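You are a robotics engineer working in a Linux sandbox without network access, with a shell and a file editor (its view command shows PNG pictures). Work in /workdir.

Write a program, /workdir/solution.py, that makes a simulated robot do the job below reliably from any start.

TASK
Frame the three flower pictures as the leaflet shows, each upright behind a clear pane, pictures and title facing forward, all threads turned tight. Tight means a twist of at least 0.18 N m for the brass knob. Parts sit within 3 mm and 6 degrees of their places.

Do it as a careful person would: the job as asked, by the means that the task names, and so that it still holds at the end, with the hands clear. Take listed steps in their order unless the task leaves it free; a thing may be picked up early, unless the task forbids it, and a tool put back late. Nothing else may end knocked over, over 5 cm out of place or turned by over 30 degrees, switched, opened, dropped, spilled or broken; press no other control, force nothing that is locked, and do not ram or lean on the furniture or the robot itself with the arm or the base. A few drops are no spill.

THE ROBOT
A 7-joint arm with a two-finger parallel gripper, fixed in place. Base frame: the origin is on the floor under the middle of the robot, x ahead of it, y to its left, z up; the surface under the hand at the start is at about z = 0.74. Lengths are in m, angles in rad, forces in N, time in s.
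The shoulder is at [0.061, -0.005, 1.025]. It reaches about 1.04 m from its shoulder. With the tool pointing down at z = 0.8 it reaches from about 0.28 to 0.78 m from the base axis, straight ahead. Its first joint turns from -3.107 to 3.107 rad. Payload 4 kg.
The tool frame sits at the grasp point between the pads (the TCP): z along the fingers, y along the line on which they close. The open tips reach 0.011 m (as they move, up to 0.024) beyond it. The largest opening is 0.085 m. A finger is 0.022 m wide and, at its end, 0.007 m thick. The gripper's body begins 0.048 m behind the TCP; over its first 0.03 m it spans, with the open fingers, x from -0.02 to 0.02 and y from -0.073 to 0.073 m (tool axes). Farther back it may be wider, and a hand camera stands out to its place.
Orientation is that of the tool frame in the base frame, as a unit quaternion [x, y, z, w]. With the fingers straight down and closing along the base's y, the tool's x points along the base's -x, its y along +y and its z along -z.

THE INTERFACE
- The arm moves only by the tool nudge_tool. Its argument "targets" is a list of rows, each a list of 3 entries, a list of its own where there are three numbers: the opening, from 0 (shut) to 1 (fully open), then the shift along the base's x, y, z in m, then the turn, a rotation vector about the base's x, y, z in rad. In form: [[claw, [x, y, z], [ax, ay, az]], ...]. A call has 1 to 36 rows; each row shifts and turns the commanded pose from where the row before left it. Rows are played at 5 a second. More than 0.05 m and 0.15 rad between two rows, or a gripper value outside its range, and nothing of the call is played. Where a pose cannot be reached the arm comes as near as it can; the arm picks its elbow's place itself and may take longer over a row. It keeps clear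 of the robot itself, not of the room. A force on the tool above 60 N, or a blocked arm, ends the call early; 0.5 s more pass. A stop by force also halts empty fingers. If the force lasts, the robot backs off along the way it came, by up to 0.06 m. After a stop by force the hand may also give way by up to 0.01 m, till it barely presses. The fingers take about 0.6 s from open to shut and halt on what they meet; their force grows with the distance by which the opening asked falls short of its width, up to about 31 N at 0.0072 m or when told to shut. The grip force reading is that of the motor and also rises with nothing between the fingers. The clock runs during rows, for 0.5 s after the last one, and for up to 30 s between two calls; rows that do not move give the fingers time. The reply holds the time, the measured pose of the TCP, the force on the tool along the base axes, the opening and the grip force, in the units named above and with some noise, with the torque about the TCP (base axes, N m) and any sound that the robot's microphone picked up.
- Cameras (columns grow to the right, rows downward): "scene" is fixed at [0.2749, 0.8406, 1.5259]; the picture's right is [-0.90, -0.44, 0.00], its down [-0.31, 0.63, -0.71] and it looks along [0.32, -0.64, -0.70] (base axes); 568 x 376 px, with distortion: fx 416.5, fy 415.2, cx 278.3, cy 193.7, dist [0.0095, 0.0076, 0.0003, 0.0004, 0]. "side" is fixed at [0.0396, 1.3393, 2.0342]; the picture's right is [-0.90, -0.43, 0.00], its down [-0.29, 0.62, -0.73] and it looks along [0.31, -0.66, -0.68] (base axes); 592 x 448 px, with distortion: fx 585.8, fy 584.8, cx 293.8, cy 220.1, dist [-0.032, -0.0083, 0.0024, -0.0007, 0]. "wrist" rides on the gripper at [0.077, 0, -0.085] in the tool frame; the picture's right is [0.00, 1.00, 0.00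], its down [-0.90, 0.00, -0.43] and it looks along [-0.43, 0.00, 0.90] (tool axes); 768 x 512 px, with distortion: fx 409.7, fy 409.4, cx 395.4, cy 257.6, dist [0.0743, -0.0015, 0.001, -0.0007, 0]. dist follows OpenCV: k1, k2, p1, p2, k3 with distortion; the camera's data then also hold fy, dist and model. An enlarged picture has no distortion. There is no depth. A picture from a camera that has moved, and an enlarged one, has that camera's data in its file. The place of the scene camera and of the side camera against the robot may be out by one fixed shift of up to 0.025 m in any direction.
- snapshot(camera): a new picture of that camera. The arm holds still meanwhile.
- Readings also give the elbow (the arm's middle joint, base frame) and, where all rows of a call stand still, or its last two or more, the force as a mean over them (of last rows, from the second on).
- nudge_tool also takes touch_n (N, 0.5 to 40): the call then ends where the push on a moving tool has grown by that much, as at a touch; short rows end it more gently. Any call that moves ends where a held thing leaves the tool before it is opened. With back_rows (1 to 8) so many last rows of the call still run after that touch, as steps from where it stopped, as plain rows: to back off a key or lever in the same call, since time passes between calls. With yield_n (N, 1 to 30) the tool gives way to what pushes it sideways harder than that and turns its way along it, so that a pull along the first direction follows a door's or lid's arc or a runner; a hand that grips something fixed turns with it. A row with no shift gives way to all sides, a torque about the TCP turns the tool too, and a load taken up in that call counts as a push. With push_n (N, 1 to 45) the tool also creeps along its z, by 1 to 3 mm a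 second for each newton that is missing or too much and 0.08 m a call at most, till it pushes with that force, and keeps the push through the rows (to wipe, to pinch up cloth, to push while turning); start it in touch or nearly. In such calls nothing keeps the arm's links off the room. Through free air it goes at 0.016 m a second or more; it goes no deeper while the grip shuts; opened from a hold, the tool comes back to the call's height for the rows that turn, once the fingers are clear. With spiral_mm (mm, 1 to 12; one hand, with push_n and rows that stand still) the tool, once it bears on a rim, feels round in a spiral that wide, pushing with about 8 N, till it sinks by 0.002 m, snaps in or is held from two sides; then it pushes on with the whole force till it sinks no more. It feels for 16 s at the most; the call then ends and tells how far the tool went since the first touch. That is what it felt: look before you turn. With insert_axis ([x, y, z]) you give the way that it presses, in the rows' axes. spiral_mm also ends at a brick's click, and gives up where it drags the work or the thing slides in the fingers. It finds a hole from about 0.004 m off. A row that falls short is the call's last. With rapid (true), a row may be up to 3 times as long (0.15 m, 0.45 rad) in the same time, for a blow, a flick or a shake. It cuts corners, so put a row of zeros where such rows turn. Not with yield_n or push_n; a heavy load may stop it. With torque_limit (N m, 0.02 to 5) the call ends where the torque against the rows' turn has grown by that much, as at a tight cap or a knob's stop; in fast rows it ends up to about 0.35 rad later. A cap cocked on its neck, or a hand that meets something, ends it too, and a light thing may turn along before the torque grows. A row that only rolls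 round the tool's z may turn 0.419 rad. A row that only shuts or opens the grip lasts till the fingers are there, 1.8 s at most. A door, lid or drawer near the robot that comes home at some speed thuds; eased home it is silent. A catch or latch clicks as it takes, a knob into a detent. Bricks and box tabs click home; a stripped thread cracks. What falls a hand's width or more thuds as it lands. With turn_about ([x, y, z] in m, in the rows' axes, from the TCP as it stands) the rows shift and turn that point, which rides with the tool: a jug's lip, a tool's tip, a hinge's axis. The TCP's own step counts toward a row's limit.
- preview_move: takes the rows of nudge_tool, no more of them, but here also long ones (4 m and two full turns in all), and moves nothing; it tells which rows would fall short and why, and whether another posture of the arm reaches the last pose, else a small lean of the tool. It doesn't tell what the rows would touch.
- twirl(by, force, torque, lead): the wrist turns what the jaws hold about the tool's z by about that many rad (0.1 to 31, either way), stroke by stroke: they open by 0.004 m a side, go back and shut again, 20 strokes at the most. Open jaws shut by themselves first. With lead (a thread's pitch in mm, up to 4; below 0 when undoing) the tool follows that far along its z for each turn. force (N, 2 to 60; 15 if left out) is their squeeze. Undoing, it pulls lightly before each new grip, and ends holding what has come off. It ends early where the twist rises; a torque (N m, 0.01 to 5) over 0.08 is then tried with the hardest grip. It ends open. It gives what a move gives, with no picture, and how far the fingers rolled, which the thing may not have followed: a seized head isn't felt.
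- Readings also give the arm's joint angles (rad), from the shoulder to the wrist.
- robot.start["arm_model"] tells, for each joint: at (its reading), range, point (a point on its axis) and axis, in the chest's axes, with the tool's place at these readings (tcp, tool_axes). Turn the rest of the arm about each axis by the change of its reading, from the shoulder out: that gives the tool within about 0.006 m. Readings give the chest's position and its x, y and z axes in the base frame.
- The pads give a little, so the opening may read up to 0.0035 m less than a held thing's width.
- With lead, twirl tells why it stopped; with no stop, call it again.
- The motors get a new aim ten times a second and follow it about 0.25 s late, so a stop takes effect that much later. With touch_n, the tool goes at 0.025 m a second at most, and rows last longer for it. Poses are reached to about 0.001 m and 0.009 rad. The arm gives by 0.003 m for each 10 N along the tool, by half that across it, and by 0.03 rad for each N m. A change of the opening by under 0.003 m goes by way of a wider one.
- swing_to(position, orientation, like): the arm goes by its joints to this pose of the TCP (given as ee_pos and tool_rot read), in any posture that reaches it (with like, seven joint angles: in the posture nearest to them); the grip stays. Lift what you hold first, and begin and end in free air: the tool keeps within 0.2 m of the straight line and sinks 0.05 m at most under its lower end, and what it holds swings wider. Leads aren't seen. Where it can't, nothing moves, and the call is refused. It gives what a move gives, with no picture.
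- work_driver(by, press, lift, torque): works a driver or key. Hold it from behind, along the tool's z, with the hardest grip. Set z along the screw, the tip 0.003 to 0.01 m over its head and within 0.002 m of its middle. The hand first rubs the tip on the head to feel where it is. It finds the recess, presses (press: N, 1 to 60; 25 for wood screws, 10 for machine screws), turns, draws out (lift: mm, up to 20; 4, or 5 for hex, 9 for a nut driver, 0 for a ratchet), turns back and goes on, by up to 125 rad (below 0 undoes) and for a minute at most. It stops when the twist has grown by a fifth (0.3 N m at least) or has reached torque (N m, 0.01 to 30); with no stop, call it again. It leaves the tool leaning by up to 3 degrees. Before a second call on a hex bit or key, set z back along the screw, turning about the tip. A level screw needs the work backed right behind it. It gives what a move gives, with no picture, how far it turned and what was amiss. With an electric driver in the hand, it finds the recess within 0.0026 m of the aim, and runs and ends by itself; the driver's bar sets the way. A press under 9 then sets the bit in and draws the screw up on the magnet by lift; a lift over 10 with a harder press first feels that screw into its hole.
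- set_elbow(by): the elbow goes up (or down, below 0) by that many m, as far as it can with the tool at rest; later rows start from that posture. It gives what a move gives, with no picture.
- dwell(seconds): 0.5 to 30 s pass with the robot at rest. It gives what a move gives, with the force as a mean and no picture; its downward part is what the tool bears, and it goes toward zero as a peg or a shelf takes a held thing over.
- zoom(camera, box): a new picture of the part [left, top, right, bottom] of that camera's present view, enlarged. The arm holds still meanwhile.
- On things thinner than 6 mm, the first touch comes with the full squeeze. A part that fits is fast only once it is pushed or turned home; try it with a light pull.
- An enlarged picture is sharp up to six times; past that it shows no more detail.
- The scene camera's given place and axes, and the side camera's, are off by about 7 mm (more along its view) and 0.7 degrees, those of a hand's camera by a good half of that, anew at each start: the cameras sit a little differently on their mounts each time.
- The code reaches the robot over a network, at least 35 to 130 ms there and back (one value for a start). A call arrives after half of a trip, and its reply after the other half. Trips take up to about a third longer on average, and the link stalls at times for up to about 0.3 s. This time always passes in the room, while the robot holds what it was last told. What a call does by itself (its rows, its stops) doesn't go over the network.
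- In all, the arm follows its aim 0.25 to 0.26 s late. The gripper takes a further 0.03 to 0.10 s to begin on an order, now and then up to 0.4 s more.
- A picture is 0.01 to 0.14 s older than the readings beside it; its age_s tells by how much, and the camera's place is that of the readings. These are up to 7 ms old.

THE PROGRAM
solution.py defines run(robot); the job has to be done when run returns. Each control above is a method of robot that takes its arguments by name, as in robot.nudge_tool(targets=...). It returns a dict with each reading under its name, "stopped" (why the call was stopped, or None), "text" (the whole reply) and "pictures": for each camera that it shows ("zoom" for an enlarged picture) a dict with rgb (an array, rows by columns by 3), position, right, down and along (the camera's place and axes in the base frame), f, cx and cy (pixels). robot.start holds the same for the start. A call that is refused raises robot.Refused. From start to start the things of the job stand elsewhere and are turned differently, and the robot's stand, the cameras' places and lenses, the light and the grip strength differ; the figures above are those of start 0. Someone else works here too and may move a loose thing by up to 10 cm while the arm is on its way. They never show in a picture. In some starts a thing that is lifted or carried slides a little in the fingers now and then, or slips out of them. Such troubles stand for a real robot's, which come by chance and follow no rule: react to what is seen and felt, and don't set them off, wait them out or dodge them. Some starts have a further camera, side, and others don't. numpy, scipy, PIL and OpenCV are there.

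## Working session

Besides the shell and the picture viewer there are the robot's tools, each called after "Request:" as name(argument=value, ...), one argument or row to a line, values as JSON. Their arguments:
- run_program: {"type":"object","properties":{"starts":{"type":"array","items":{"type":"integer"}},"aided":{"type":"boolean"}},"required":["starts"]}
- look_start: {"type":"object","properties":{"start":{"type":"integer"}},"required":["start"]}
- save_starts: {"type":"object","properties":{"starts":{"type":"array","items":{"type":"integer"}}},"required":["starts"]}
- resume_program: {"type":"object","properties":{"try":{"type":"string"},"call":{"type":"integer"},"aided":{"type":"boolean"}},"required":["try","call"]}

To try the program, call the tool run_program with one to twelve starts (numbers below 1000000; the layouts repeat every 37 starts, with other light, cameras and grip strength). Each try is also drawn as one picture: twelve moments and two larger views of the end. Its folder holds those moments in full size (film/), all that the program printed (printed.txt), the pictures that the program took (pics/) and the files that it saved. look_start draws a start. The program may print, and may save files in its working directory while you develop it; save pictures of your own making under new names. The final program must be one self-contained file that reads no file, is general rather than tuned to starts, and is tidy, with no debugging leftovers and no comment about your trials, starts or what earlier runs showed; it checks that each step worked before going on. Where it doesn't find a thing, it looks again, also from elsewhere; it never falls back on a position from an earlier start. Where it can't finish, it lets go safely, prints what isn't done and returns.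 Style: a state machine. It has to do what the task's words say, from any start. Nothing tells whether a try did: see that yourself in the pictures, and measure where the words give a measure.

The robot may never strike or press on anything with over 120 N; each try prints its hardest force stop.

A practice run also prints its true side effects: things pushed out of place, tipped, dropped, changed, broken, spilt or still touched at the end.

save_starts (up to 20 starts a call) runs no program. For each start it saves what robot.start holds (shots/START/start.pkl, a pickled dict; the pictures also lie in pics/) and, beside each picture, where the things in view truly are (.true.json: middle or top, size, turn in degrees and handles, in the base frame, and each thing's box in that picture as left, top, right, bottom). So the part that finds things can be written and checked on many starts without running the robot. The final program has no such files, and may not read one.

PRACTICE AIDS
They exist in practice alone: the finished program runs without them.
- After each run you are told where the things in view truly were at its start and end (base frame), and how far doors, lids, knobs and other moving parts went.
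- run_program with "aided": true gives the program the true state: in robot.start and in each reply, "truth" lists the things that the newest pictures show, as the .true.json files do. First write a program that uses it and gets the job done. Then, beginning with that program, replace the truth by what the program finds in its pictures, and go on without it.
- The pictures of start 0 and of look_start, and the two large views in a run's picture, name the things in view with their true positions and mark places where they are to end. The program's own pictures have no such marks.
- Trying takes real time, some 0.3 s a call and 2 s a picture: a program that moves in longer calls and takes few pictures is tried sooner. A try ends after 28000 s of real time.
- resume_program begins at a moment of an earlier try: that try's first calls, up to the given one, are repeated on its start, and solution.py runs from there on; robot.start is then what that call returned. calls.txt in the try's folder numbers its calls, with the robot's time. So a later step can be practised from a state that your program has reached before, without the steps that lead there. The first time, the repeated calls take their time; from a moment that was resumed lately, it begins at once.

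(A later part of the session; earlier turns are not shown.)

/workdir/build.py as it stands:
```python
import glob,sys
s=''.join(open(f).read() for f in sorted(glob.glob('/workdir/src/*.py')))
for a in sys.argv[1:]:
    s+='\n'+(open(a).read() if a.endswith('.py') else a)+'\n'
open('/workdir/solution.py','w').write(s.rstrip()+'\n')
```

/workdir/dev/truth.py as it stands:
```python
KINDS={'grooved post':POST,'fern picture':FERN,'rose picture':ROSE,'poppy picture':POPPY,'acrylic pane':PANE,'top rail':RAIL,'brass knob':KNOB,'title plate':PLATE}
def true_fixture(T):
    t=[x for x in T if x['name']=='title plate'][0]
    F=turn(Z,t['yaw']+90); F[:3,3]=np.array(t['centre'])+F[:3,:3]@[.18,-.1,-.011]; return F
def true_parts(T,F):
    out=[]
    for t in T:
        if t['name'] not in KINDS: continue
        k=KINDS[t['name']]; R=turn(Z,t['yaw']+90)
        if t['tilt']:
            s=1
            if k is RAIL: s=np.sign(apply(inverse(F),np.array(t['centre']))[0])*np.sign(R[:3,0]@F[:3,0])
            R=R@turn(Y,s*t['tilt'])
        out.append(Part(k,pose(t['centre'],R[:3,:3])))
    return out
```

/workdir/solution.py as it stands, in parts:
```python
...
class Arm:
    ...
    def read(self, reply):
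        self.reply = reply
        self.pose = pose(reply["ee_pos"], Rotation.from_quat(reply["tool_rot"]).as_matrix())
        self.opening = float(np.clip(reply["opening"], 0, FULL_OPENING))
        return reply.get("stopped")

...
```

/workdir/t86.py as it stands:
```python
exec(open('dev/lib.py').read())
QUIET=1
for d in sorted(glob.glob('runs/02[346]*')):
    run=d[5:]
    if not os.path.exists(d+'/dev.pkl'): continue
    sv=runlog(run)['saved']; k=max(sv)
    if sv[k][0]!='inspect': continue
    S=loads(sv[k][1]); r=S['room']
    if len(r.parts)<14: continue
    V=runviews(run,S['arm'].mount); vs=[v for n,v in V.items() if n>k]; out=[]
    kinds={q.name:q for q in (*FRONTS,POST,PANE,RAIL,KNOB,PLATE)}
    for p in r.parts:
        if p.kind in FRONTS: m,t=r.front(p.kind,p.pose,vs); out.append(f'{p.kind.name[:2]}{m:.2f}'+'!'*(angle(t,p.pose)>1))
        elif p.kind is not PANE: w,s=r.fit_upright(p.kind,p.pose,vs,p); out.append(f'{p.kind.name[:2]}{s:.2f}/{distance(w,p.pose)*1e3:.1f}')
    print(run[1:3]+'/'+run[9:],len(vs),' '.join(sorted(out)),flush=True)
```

```bash
cd /workdir && sed -i "s/k=max(sv)$/k=sorted(sv)[-2]/" t86.py && python t86.py
```

```text
23/19 2 fe0.00 kn0.00/0.0 kn0.74/0.6 po0.80/0.7 po0.80/0.9 po0.85/0.8 po0.89/1.1 po0.98 ro0.98 ti0.00/0.0 to0.00/0.0
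23/5 2 fe0.95 kn0.68/0.7 kn0.93/0.0 po0.64/0.4 po0.68/1.2 po0.69/0.5 po0.81/0.7 po0.99 ro0.99 ti0.00/0.0 to0.89/1.4
24/16 2 fe0.85 kn0.64/0.8 kn0.67/0.8 po0.60/0.8 po0.61/0.6 po0.70/0.6 po0.79/0.8 po0.93 ro0.93 ti0.90/0.3 to0.60/0.8
24/19 2 fe0.84 kn0.79/0.5 kn0.85/0.2 po0.84/0.6 po0.85/0.7 po0.86/0.3 po0.91/0.3 po0.95 ro0.92 ti0.99/0.5 to0.87/0.9
24/21 2 fe0.80 kn0.76/0.9 kn0.80/1.2 po0.81/1.0 po0.85/0.3 po0.89/0.5 po0.92/0.6 po0.93 ro0.91 ti0.95/0.5 to0.97/1.1
24/22 2 fe0.75 kn0.69/1.2 kn0.74/0.7 po0.63/0.3 po0.76/0.1 po0.86/0.3 po0.87/0.5 po0.93 ro0.90 ti0.90/0.7 to0.93/0.9
24/23 2 fe0.87 kn0.79/1.2 kn0.80/0.8 po0.80/0.7 po0.80/1.0 po0.84/1.5 po0.90/0.9 po0.92 ro0.93 ti0.16/0.2 to0.94/0.8
24/24 2 fe0.86 kn0.72/1.0 kn0.82/0.6 po0.64/0.8 po0.78/0.7 po0.87/1.1 po0.88/0.4 po0.93 ro0.93 ti0.87/0.2 to0.89/0.8
24/25 2 fe0.88 kn0.72/0.5 kn0.84/0.9 po0.80/0.9 po0.85/0.5 po0.88/2.3 po0.89/0.5 po0.95 ro0.89 ti0.97/0.1 to0.95/0.7
26/26 2 fe0.89 kn0.75/0.8 kn0.81/0.7 po0.57/0.5 po0.67/0.7 po0.69/0.5 po0.70/0.5 po0.95 ro0.92 ti0.88/0.1 to0.88/0.7
26/27 2 fe0.77 kn0.69/0.7 kn0.77/0.4 po0.76/0.7 po0.76/1.2 po0.77/0.8 po0.85/1.0 po0.92 ro0.81 ti0.90/0.1 to0.79/0.5
26/28 2 fe0.76 kn0.76/0.5 kn0.85/0.8 po0.77/0.9 po0.79/0.4 po0.88/0.5 po0.88/1.6 po0.92 ro0.88 ti0.92/0.6 to0.96/1.2
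26/29 2 fe0.89 kn0.74/0.7 kn0.84/0.4 po0.72/0.4 po0.76/0.8 po0.80/0.3 po0.81/0.5 po0.94 ro0.89 ti0.94/0.3 to0.96/0.5
26/31 2 fe0.89 kn0.72/0.7 kn0.79/0.6 po0.70/0.6 po0.72/0.9 po0.73/0.7 po0.74/0.9 po0.95 ro0.93 ti0.94/0.8 to0.93/0.9
26/32 2 fe0.90 kn0.62/0.7 kn0.81/0.3 po0.65/0.9 po0.70/0.9 po0.71/1.2 po0.79/1.6 po0.94 ro0.92 ti0.91/0.2 to0.79/0.5
26/33 2 fe0.88 kn0.60/0.8 kn0.75/0.6 po0.69/0.6 po0.69/1.1 po0.76/0.9 po0.80/0.9 po0.94 ro0.94 ti0.87/0.5 to0.67/0.6
```

```bash
cd /workdir && cp -r src old/src_027 && python build.py dev/truth.py dev/harness.py LIMIT=2400 dev/run2.py && python -c "
import ast;ast.parse(open('solution.py').read())"
```

```text
(no output)
```

Request:
run_program(
  starts=[65,69,53,57,60,67],
)

```text
start 65: the program ran to its end; ended at 235 s after 76 calls; force stops 0; side effects: none; picture: runs/028_start65/film.png
truly, at the start (base frame, m): grooved post middle [0.412, 0.02, 0.766], turned -90.0 degrees; grooved post middle [0.412, -0.035, 0.766], turned -90.0 degrees; grooved post middle [0.412, -0.09, 0.766], turned -90.0 degrees; grooved post middle [0.412, -0.145, 0.766], turned -90.0 degrees; fern picture middle [0.495, 0.565, 0.808], turned -90.0 degrees; acrylic pane middle [0.525, -0.065, 0.808], turned -90.0 degrees; rose picture middle [0.385, 0.495, 0.808], turned -90.0 degrees; acrylic pane middle [0.58, -0.065, 0.808], turned -90.0 degrees; poppy picture middle [0.605, 0.485, 0.808], turned -90.0 degrees; acrylic pane middle [0.635, -0.065, 0.808], turned -90.0 degrees; top rail middle [0.46, 0.225, 0.759], turned -90.0 degrees; title plate middle [0.385, 0.325, 0.763], turned -90.0 degrees; brass knob middle [0.417, 0.42, 0.767], turned 108.0 degrees; brass knob middle [0.719, 0.05, 0.755],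 turned -146.0 degrees; frame foot middle [0.557, 0.225, 0.831], turned -90.0 degrees; framing board middle [0.505, 0.225, 0.753], turned -90.0 degrees
truly, at the end (base frame, m): grooved post middle [0.412, 0.02, 0.766], turned -90.0 degrees; grooved post middle [0.412, -0.035, 0.766], turned -90.0 degrees; grooved post middle [0.412, -0.09, 0.766], turned -90.0 degrees; grooved post middle [0.412, -0.145, 0.766], turned -90.0 degrees; fern picture middle [0.495, 0.565, 0.808], turned -90.0 degrees; acrylic pane middle [0.525, -0.065, 0.808], turned -90.0 degrees; rose picture middle [0.385, 0.495, 0.808], turned -90.0 degrees; acrylic pane middle [0.58, -0.065, 0.808], turned -90.0 degrees; poppy picture middle [0.605, 0.485, 0.808], turned -90.0 degrees; acrylic pane middle [0.635, -0.065, 0.808], turned -90.0 degrees; top rail middle [0.46, 0.225, 0.759], turned -90.0 degrees; title plate middle [0.385, 0.325, 0.763], turned -90.0 degrees; brass knob middle [0.417, 0.42, 0.767], turned 108.0 degrees; brass knob middle [0.719, 0.05, 0.755], turned -146.0 degrees; frame foot middle [0.557, 0.225, 0.831], turned -90.0 degrees; framing board middle [0.505, 0.225, 0.753], turned -90.0 degrees
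Stopped: not found: knob. Not done: post, post, post, post, fern picture, rose picture, poppy picture, pane, pane, pane, top rail, knob, knob, title plate

start 69: the program ran to its end; ended at 1634 s after 784 calls; force stops 0; side effects: none; picture: runs/028_start69/film.png
truly, at the start (base frame, m): grooved post middle [0.512, -0.03, 0.766], turned -90.0 degrees; grooved post middle [0.512, -0.085, 0.766], turned -90.0 degrees; grooved post middle [0.512, -0.14, 0.766], turned -90.0 degrees; grooved post middle [0.512, -0.195, 0.766], turned -90.0 degrees; fern picture middle [0.595, 0.515, 0.808], turned -90.0 degrees; acrylic pane middle [0.625, -0.115, 0.808], turned -90.0 degrees; rose picture middle [0.485, 0.445, 0.808], turned -90.0 degrees; acrylic pane middle [0.68, -0.115, 0.808], turned -90.0 degrees; poppy picture middle [0.705, 0.435, 0.808], turned -90.0 degrees; acrylic pane middle [0.735, -0.115, 0.808], turned -90.0 degrees; top rail middle [0.56, 0.175, 0.759], turned -90.0 degrees; title plate middle [0.485, 0.275, 0.763], turned -90.0 degrees; brass knob middle [0.415, -0.157, 0.755], turned -6.0 degrees; brass knob middle [0.412, -0.273, 0.755], turned 154.0 degrees; framing board middle [0.605, 0.175, 0.753], turned -90.0 degrees; frame foot middle [0.657, 0.175, 0.831], turned -90.0 degrees
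truly, at the end (base frame, m): grooved post middle [0.665, 0.32, 0.829], turned -91.0 degrees; grooved post middle [0.665, 0.031, 0.829], turned -90.0 degrees; grooved post middle [0.665, 0.128, 0.829], turned -91.0 degrees; grooved post middle [0.665, 0.224, 0.829], turned 89.0 degrees; fern picture middle [0.672, 0.272, 0.828], turned -90.0 degrees; acrylic pane middle [0.658, 0.272, 0.828], turned -90.0 degrees; rose picture middle [0.672, 0.176, 0.828], turned -90.0 degrees; acrylic pane middle [0.658, 0.176, 0.828], turned -90.0 degrees; poppy picture middle [0.671, 0.08, 0.828], turned -90.0 degrees; acrylic pane middle [0.658, 0.079, 0.828], turned -90.0 degrees; top rail middle [0.665, 0.175, 0.893], turned -90.0 degrees; title plate middle [0.627, 0.175, 0.783], turned -91.0 degrees; brass knob middle [0.665, 0.32, 0.915], turned -86.0 degrees; brass knob middle [0.665, 0.032, 0.915], turned -98.0 degrees; frame foot middle [0.657, 0.176, 0.831], turned -90.0 degrees; framing board middle [0.605, 0.175, 0.753], turned -90.0 degrees
The frame is built.

start 53: the program ran to its end; ended at 2076 s after 748 calls; force stops 0; side effects: tf fern on the floor; picture: runs/028_start53/film.png
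truly, at the start (base frame, m): grooved post middle [0.412, 0.07, 0.766], turned -90.0 degrees; grooved post middle [0.412, 0.015, 0.766], turned -90.0 degrees; grooved post middle [0.412, -0.04, 0.766], turned -90.0 degrees; grooved post middle [0.412, -0.095, 0.766], turned -90.0 degrees; fern picture middle [0.495, 0.615, 0.808], turned -90.0 degrees; acrylic pane middle [0.525, -0.015, 0.808], turned -90.0 degrees; rose picture middle [0.385, 0.545, 0.808], turned -90.0 degrees; acrylic pane middle [0.58, -0.015, 0.808], turned -90.0 degrees; poppy picture middle [0.605, 0.535, 0.808], turned -90.0 degrees; acrylic pane middle [0.635, -0.015, 0.808], turned -90.0 degrees; top rail middle [0.685, 0.301, 0.755], turned -89.0 degrees; title plate middle [0.385, 0.375, 0.763], turned -90.0 degrees; brass knob middle [0.481, 0.32, 0.767], turned -158.0 degrees; brass knob middle [0.39, 0.301, 0.767], turned 32.0 degrees; framing board middle [0.505, 0.275, 0.753], turned -90.0 degrees; frame foot middle [0.557, 0.275, 0.831], turned -90.0 degrees
truly, at the end (base frame, m): grooved post middle [0.552, 0.191, 0.829], turned -94.0 degrees; grooved post middle [0.563, 0.287, 0.829], turned -95.0 degrees; grooved post middle [0.573, 0.383, 0.829], turned -96.0 degrees; grooved post middle [0.542, 0.096, 0.829], turned -98.0 degrees; fern picture middle [0.466, 0.382, 0.001], turned 107.0 degrees; acrylic pane middle [0.525, -0.015, 0.808], turned -90.0 degrees; rose picture middle [0.564, 0.239, 0.828], turned -96.0 degrees; acrylic pane middle [0.58, -0.015, 0.808], turned -90.0 degrees; poppy picture middle [0.554, 0.142, 0.828], turned -96.0 degrees; acrylic pane middle [0.635, -0.015, 0.808], turned -90.0 degrees; top rail middle [0.691, 0.305, 0.747], turned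 -90.0 degrees; title plate middle [0.385, 0.375, 0.763], turned -90.0 degrees; brass knob middle [0.481, 0.32, 0.767], turned -158.0 degrees; brass knob middle [0.39, 0.301, 0.767], turned 32.0 degrees; frame foot middle [0.549, 0.24, 0.831], turned -96.0 degrees; framing board middle [0.505, 0.275, 0.753], turned -90.0 degrees
Stopped: not found: fern picture. Not done: fern picture, pane, pane, pane, top rail, knob, knob, title plate

start 57: the program ran to its end; ended at 1161 s after 573 calls; force stops 0; side effects: none; picture: runs/028_start57/film.png
truly, at the start (base frame, m): grooved post middle [0.412, 0.12, 0.766], turned -90.0 degrees; grooved post middle [0.412, 0.065, 0.766], turned -90.0 degrees; grooved post middle [0.412, 0.01, 0.766], turned -90.0 degrees; grooved post middle [0.412, -0.045, 0.766], turned -90.0 degrees; fern picture middle [0.495, 0.665, 0.808], turned -90.0 degrees; acrylic pane middle [0.525, 0.035, 0.808], turned -90.0 degrees; rose picture middle [0.385, 0.595, 0.808], turned -90.0 degrees; acrylic pane middle [0.58, 0.035, 0.808], turned -90.0 degrees; poppy picture middle [0.605, 0.585, 0.808], turned -90.0 degrees; acrylic pane middle [0.635, 0.035, 0.808], turned -90.0 degrees; top rail middle [0.46, 0.325, 0.759], turned -90.0 degrees; title plate middle [0.385, 0.425, 0.763], turned -90.0 degrees; brass knob middle [0.317, 0.381, 0.755], turned 55.0 degrees; brass knob middle [0.572, 0.125, 0.767], turned -149.0 degrees
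truly, at the end (base frame, m): grooved post middle [0.563, 0.373, 0.829], turned -91.0 degrees; grooved post middle [0.565, 0.181, 0.829], turned -91.0 degrees; grooved post middle [0.564, 0.277, 0.829], turned -89.0 degrees; grooved post middle [0.562, 0.469, 0.829], turned -89.0 degrees; fern picture middle [0.569, 0.421, 0.828], turned -89.0 degrees; acrylic pane middle [0.558, 0.229, 0.828], turned -89.0 degrees; rose picture middle [0.57, 0.325, 0.828], turned -90.0 degrees; acrylic pane middle [0.557, 0.421, 0.828], turned -89.0 degrees; poppy picture middle [0.571, 0.229, 0.828], turned -89.0 degrees; acrylic pane middle [0.556, 0.326, 0.828], turned -90.0 degrees; top rail middle [0.564, 0.325, 0.893], turned -90.0 degrees; title plate middle [0.526, 0.324, 0.783], turned -90.0 degrees; brass knob middle [0.563, 0.469, 0.915], turned 12.0 degrees; brass knob middle [0.565, 0.181, 0.915], turned -17.0 degrees; frame foot middle [0.556, 0.325, 0.831], turned -90.0 degrees; framing board middle [0.505, 0.325, 0.753], turned -90.0 degrees
The frame is built.

start 60: the program ran to its end; ended at 1371 s after 740 calls; force stops 0; side effects: none; picture: runs/028_start60/film.png
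truly, at the start (base frame, m): grooved post middle [0.362, 0.02, 0.766], turned -90.0 degrees; grooved post middle [0.362, -0.035, 0.766], turned -90.0 degrees; grooved post middle [0.362, -0.09, 0.766], turned -90.0 degrees; grooved post middle [0.362, -0.145, 0.766], turned -90.0 degrees; fern picture middle [0.445, 0.565, 0.808], turned -90.0 degrees; acrylic pane middle [0.475, -0.065, 0.808], turned -90.0 degrees; rose picture middle [0.335, 0.495, 0.808], turned -90.0 degrees; acrylic pane middle [0.53, -0.065, 0.808], turned -90.0 degrees; poppy picture middle [0.555, 0.485, 0.808], turned -90.0 degrees; acrylic pane middle [0.585, -0.065, 0.808], turned -90.0 degrees; top rail middle [0.41, 0.225, 0.759], turned -90.0 degrees; title plate middle [0.335, 0.325, 0.763], turned -90.0 degrees; brass knob middle [0.274, 0.184, 0.755], turned 5.0 degrees; brass knob middle [0.271, 0.3, 0.755], turned 122.0 degrees; frame foot middle [0.507, 0.225, 0.831], turned -90.0 degrees; framing board middle [0.455, 0.225, 0.753], turned -90.0 degrees
truly, at the end (base frame, m): grooved post middle [0.512, 0.081, 0.829], turned 88.0 degrees; grooved post middle [0.514, 0.274, 0.829], turned -89.0 degrees; grooved post middle [0.513, 0.177, 0.829], turned 88.0 degrees; grooved post middle [0.515, 0.37, 0.829], turned -91.0 degrees; fern picture middle [0.521, 0.321, 0.828], turned -91.0 degrees; acrylic pane middle [0.506, 0.13, 0.828], turned -91.0 degrees; rose picture middle [0.52, 0.225, 0.828], turned -91.0 degrees; acrylic pane middle [0.508, 0.322, 0.828], turned -91.0 degrees; poppy picture middle [0.519, 0.129, 0.828], turned -91.0 degrees; acrylic pane middle [0.507, 0.226, 0.828], turned -91.0 degrees; top rail middle [0.513, 0.226, 0.893], turned -91.0 degrees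; title plate middle [0.475, 0.226, 0.783], turned -91.0 degrees; brass knob middle [0.512, 0.081, 0.915], turned -8.0 degrees; brass knob middle [0.515, 0.369, 0.915], turned 75.0 degrees; frame foot middle [0.506, 0.225, 0.831], turned -91.0 degrees; framing board middle [0.455, 0.225, 0.753], turned -90.0 degrees
The frame is built.

start 67: the program ran to its end; ended at 1180 s after 607 calls; force stops 0; side effects: none; picture: runs/028_start67/film.png
truly, at the start (base frame, m): grooved post middle [0.412, 0.07, 0.766], turned -90.0 degrees; grooved post middle [0.412, 0.015, 0.766], turned -90.0 degrees; grooved post middle [0.412, -0.04, 0.766], turned -90.0 degrees; grooved post middle [0.412, -0.095, 0.766], turned -90.0 degrees; fern picture middle [0.495, 0.615, 0.808], turned -90.0 degrees; acrylic pane middle [0.525, -0.015, 0.808], turned -90.0 degrees; rose picture middle [0.385, 0.545, 0.808], turned -90.0 degrees; acrylic pane middle [0.58, -0.015, 0.808], turned -90.0 degrees; poppy picture middle [0.605, 0.535, 0.808], turned -90.0 degrees; acrylic pane middle [0.635, -0.015, 0.808], turned -90.0 degrees; top rail middle [0.46, 0.275, 0.759], turned -90.0 degrees; title plate middle [0.385, 0.375, 0.763], turned -90.0 degrees; brass knob middle [0.317, 0.325, 0.755], turned 146.0 degrees; brass knob middle [0.314, 0.397, 0.755], turned -61.0 degrees; frame foot middle [0.557, 0.275, 0.831], turned -90.0 degrees; framing board middle [0.505, 0.275, 0.753], turned -90.0 degrees
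truly, at the end (base frame, m): grooved post middle [0.564, 0.323, 0.829], turned -90.0 degrees; grooved post middle [0.564, 0.228, 0.829], turned 89.0 degrees; grooved post middle [0.565, 0.132, 0.829], turned 92.0 degrees; grooved post middle [0.565, 0.42, 0.829], turned -89.0 degrees; fern picture middle [0.571, 0.371, 0.828], turned -90.0 degrees; acrylic pane middle [0.558, 0.276, 0.828], turned -90.0 degrees; rose picture middle [0.571, 0.276, 0.828], turned -90.0 degrees; acrylic pane middle [0.558, 0.371, 0.828], turned -90.0 degrees; poppy picture middle [0.571, 0.18, 0.828], turned -90.0 degrees; acrylic pane middle [0.558, 0.18, 0.828], turned -90.0 degrees; top rail middle [0.564, 0.276, 0.893], turned -90.0 degrees; title plate middle [0.526, 0.274, 0.783], turned -90.0 degrees; brass knob middle [0.565, 0.419, 0.915], turned -171.0 degrees; brass knob middle [0.565, 0.131, 0.915], turned -75.0 degrees; frame foot middle [0.557, 0.275, 0.831], turned -90.0 degrees; framing board middle [0.505, 0.275, 0.753], turned -90.0 degrees
The frame is built.
```

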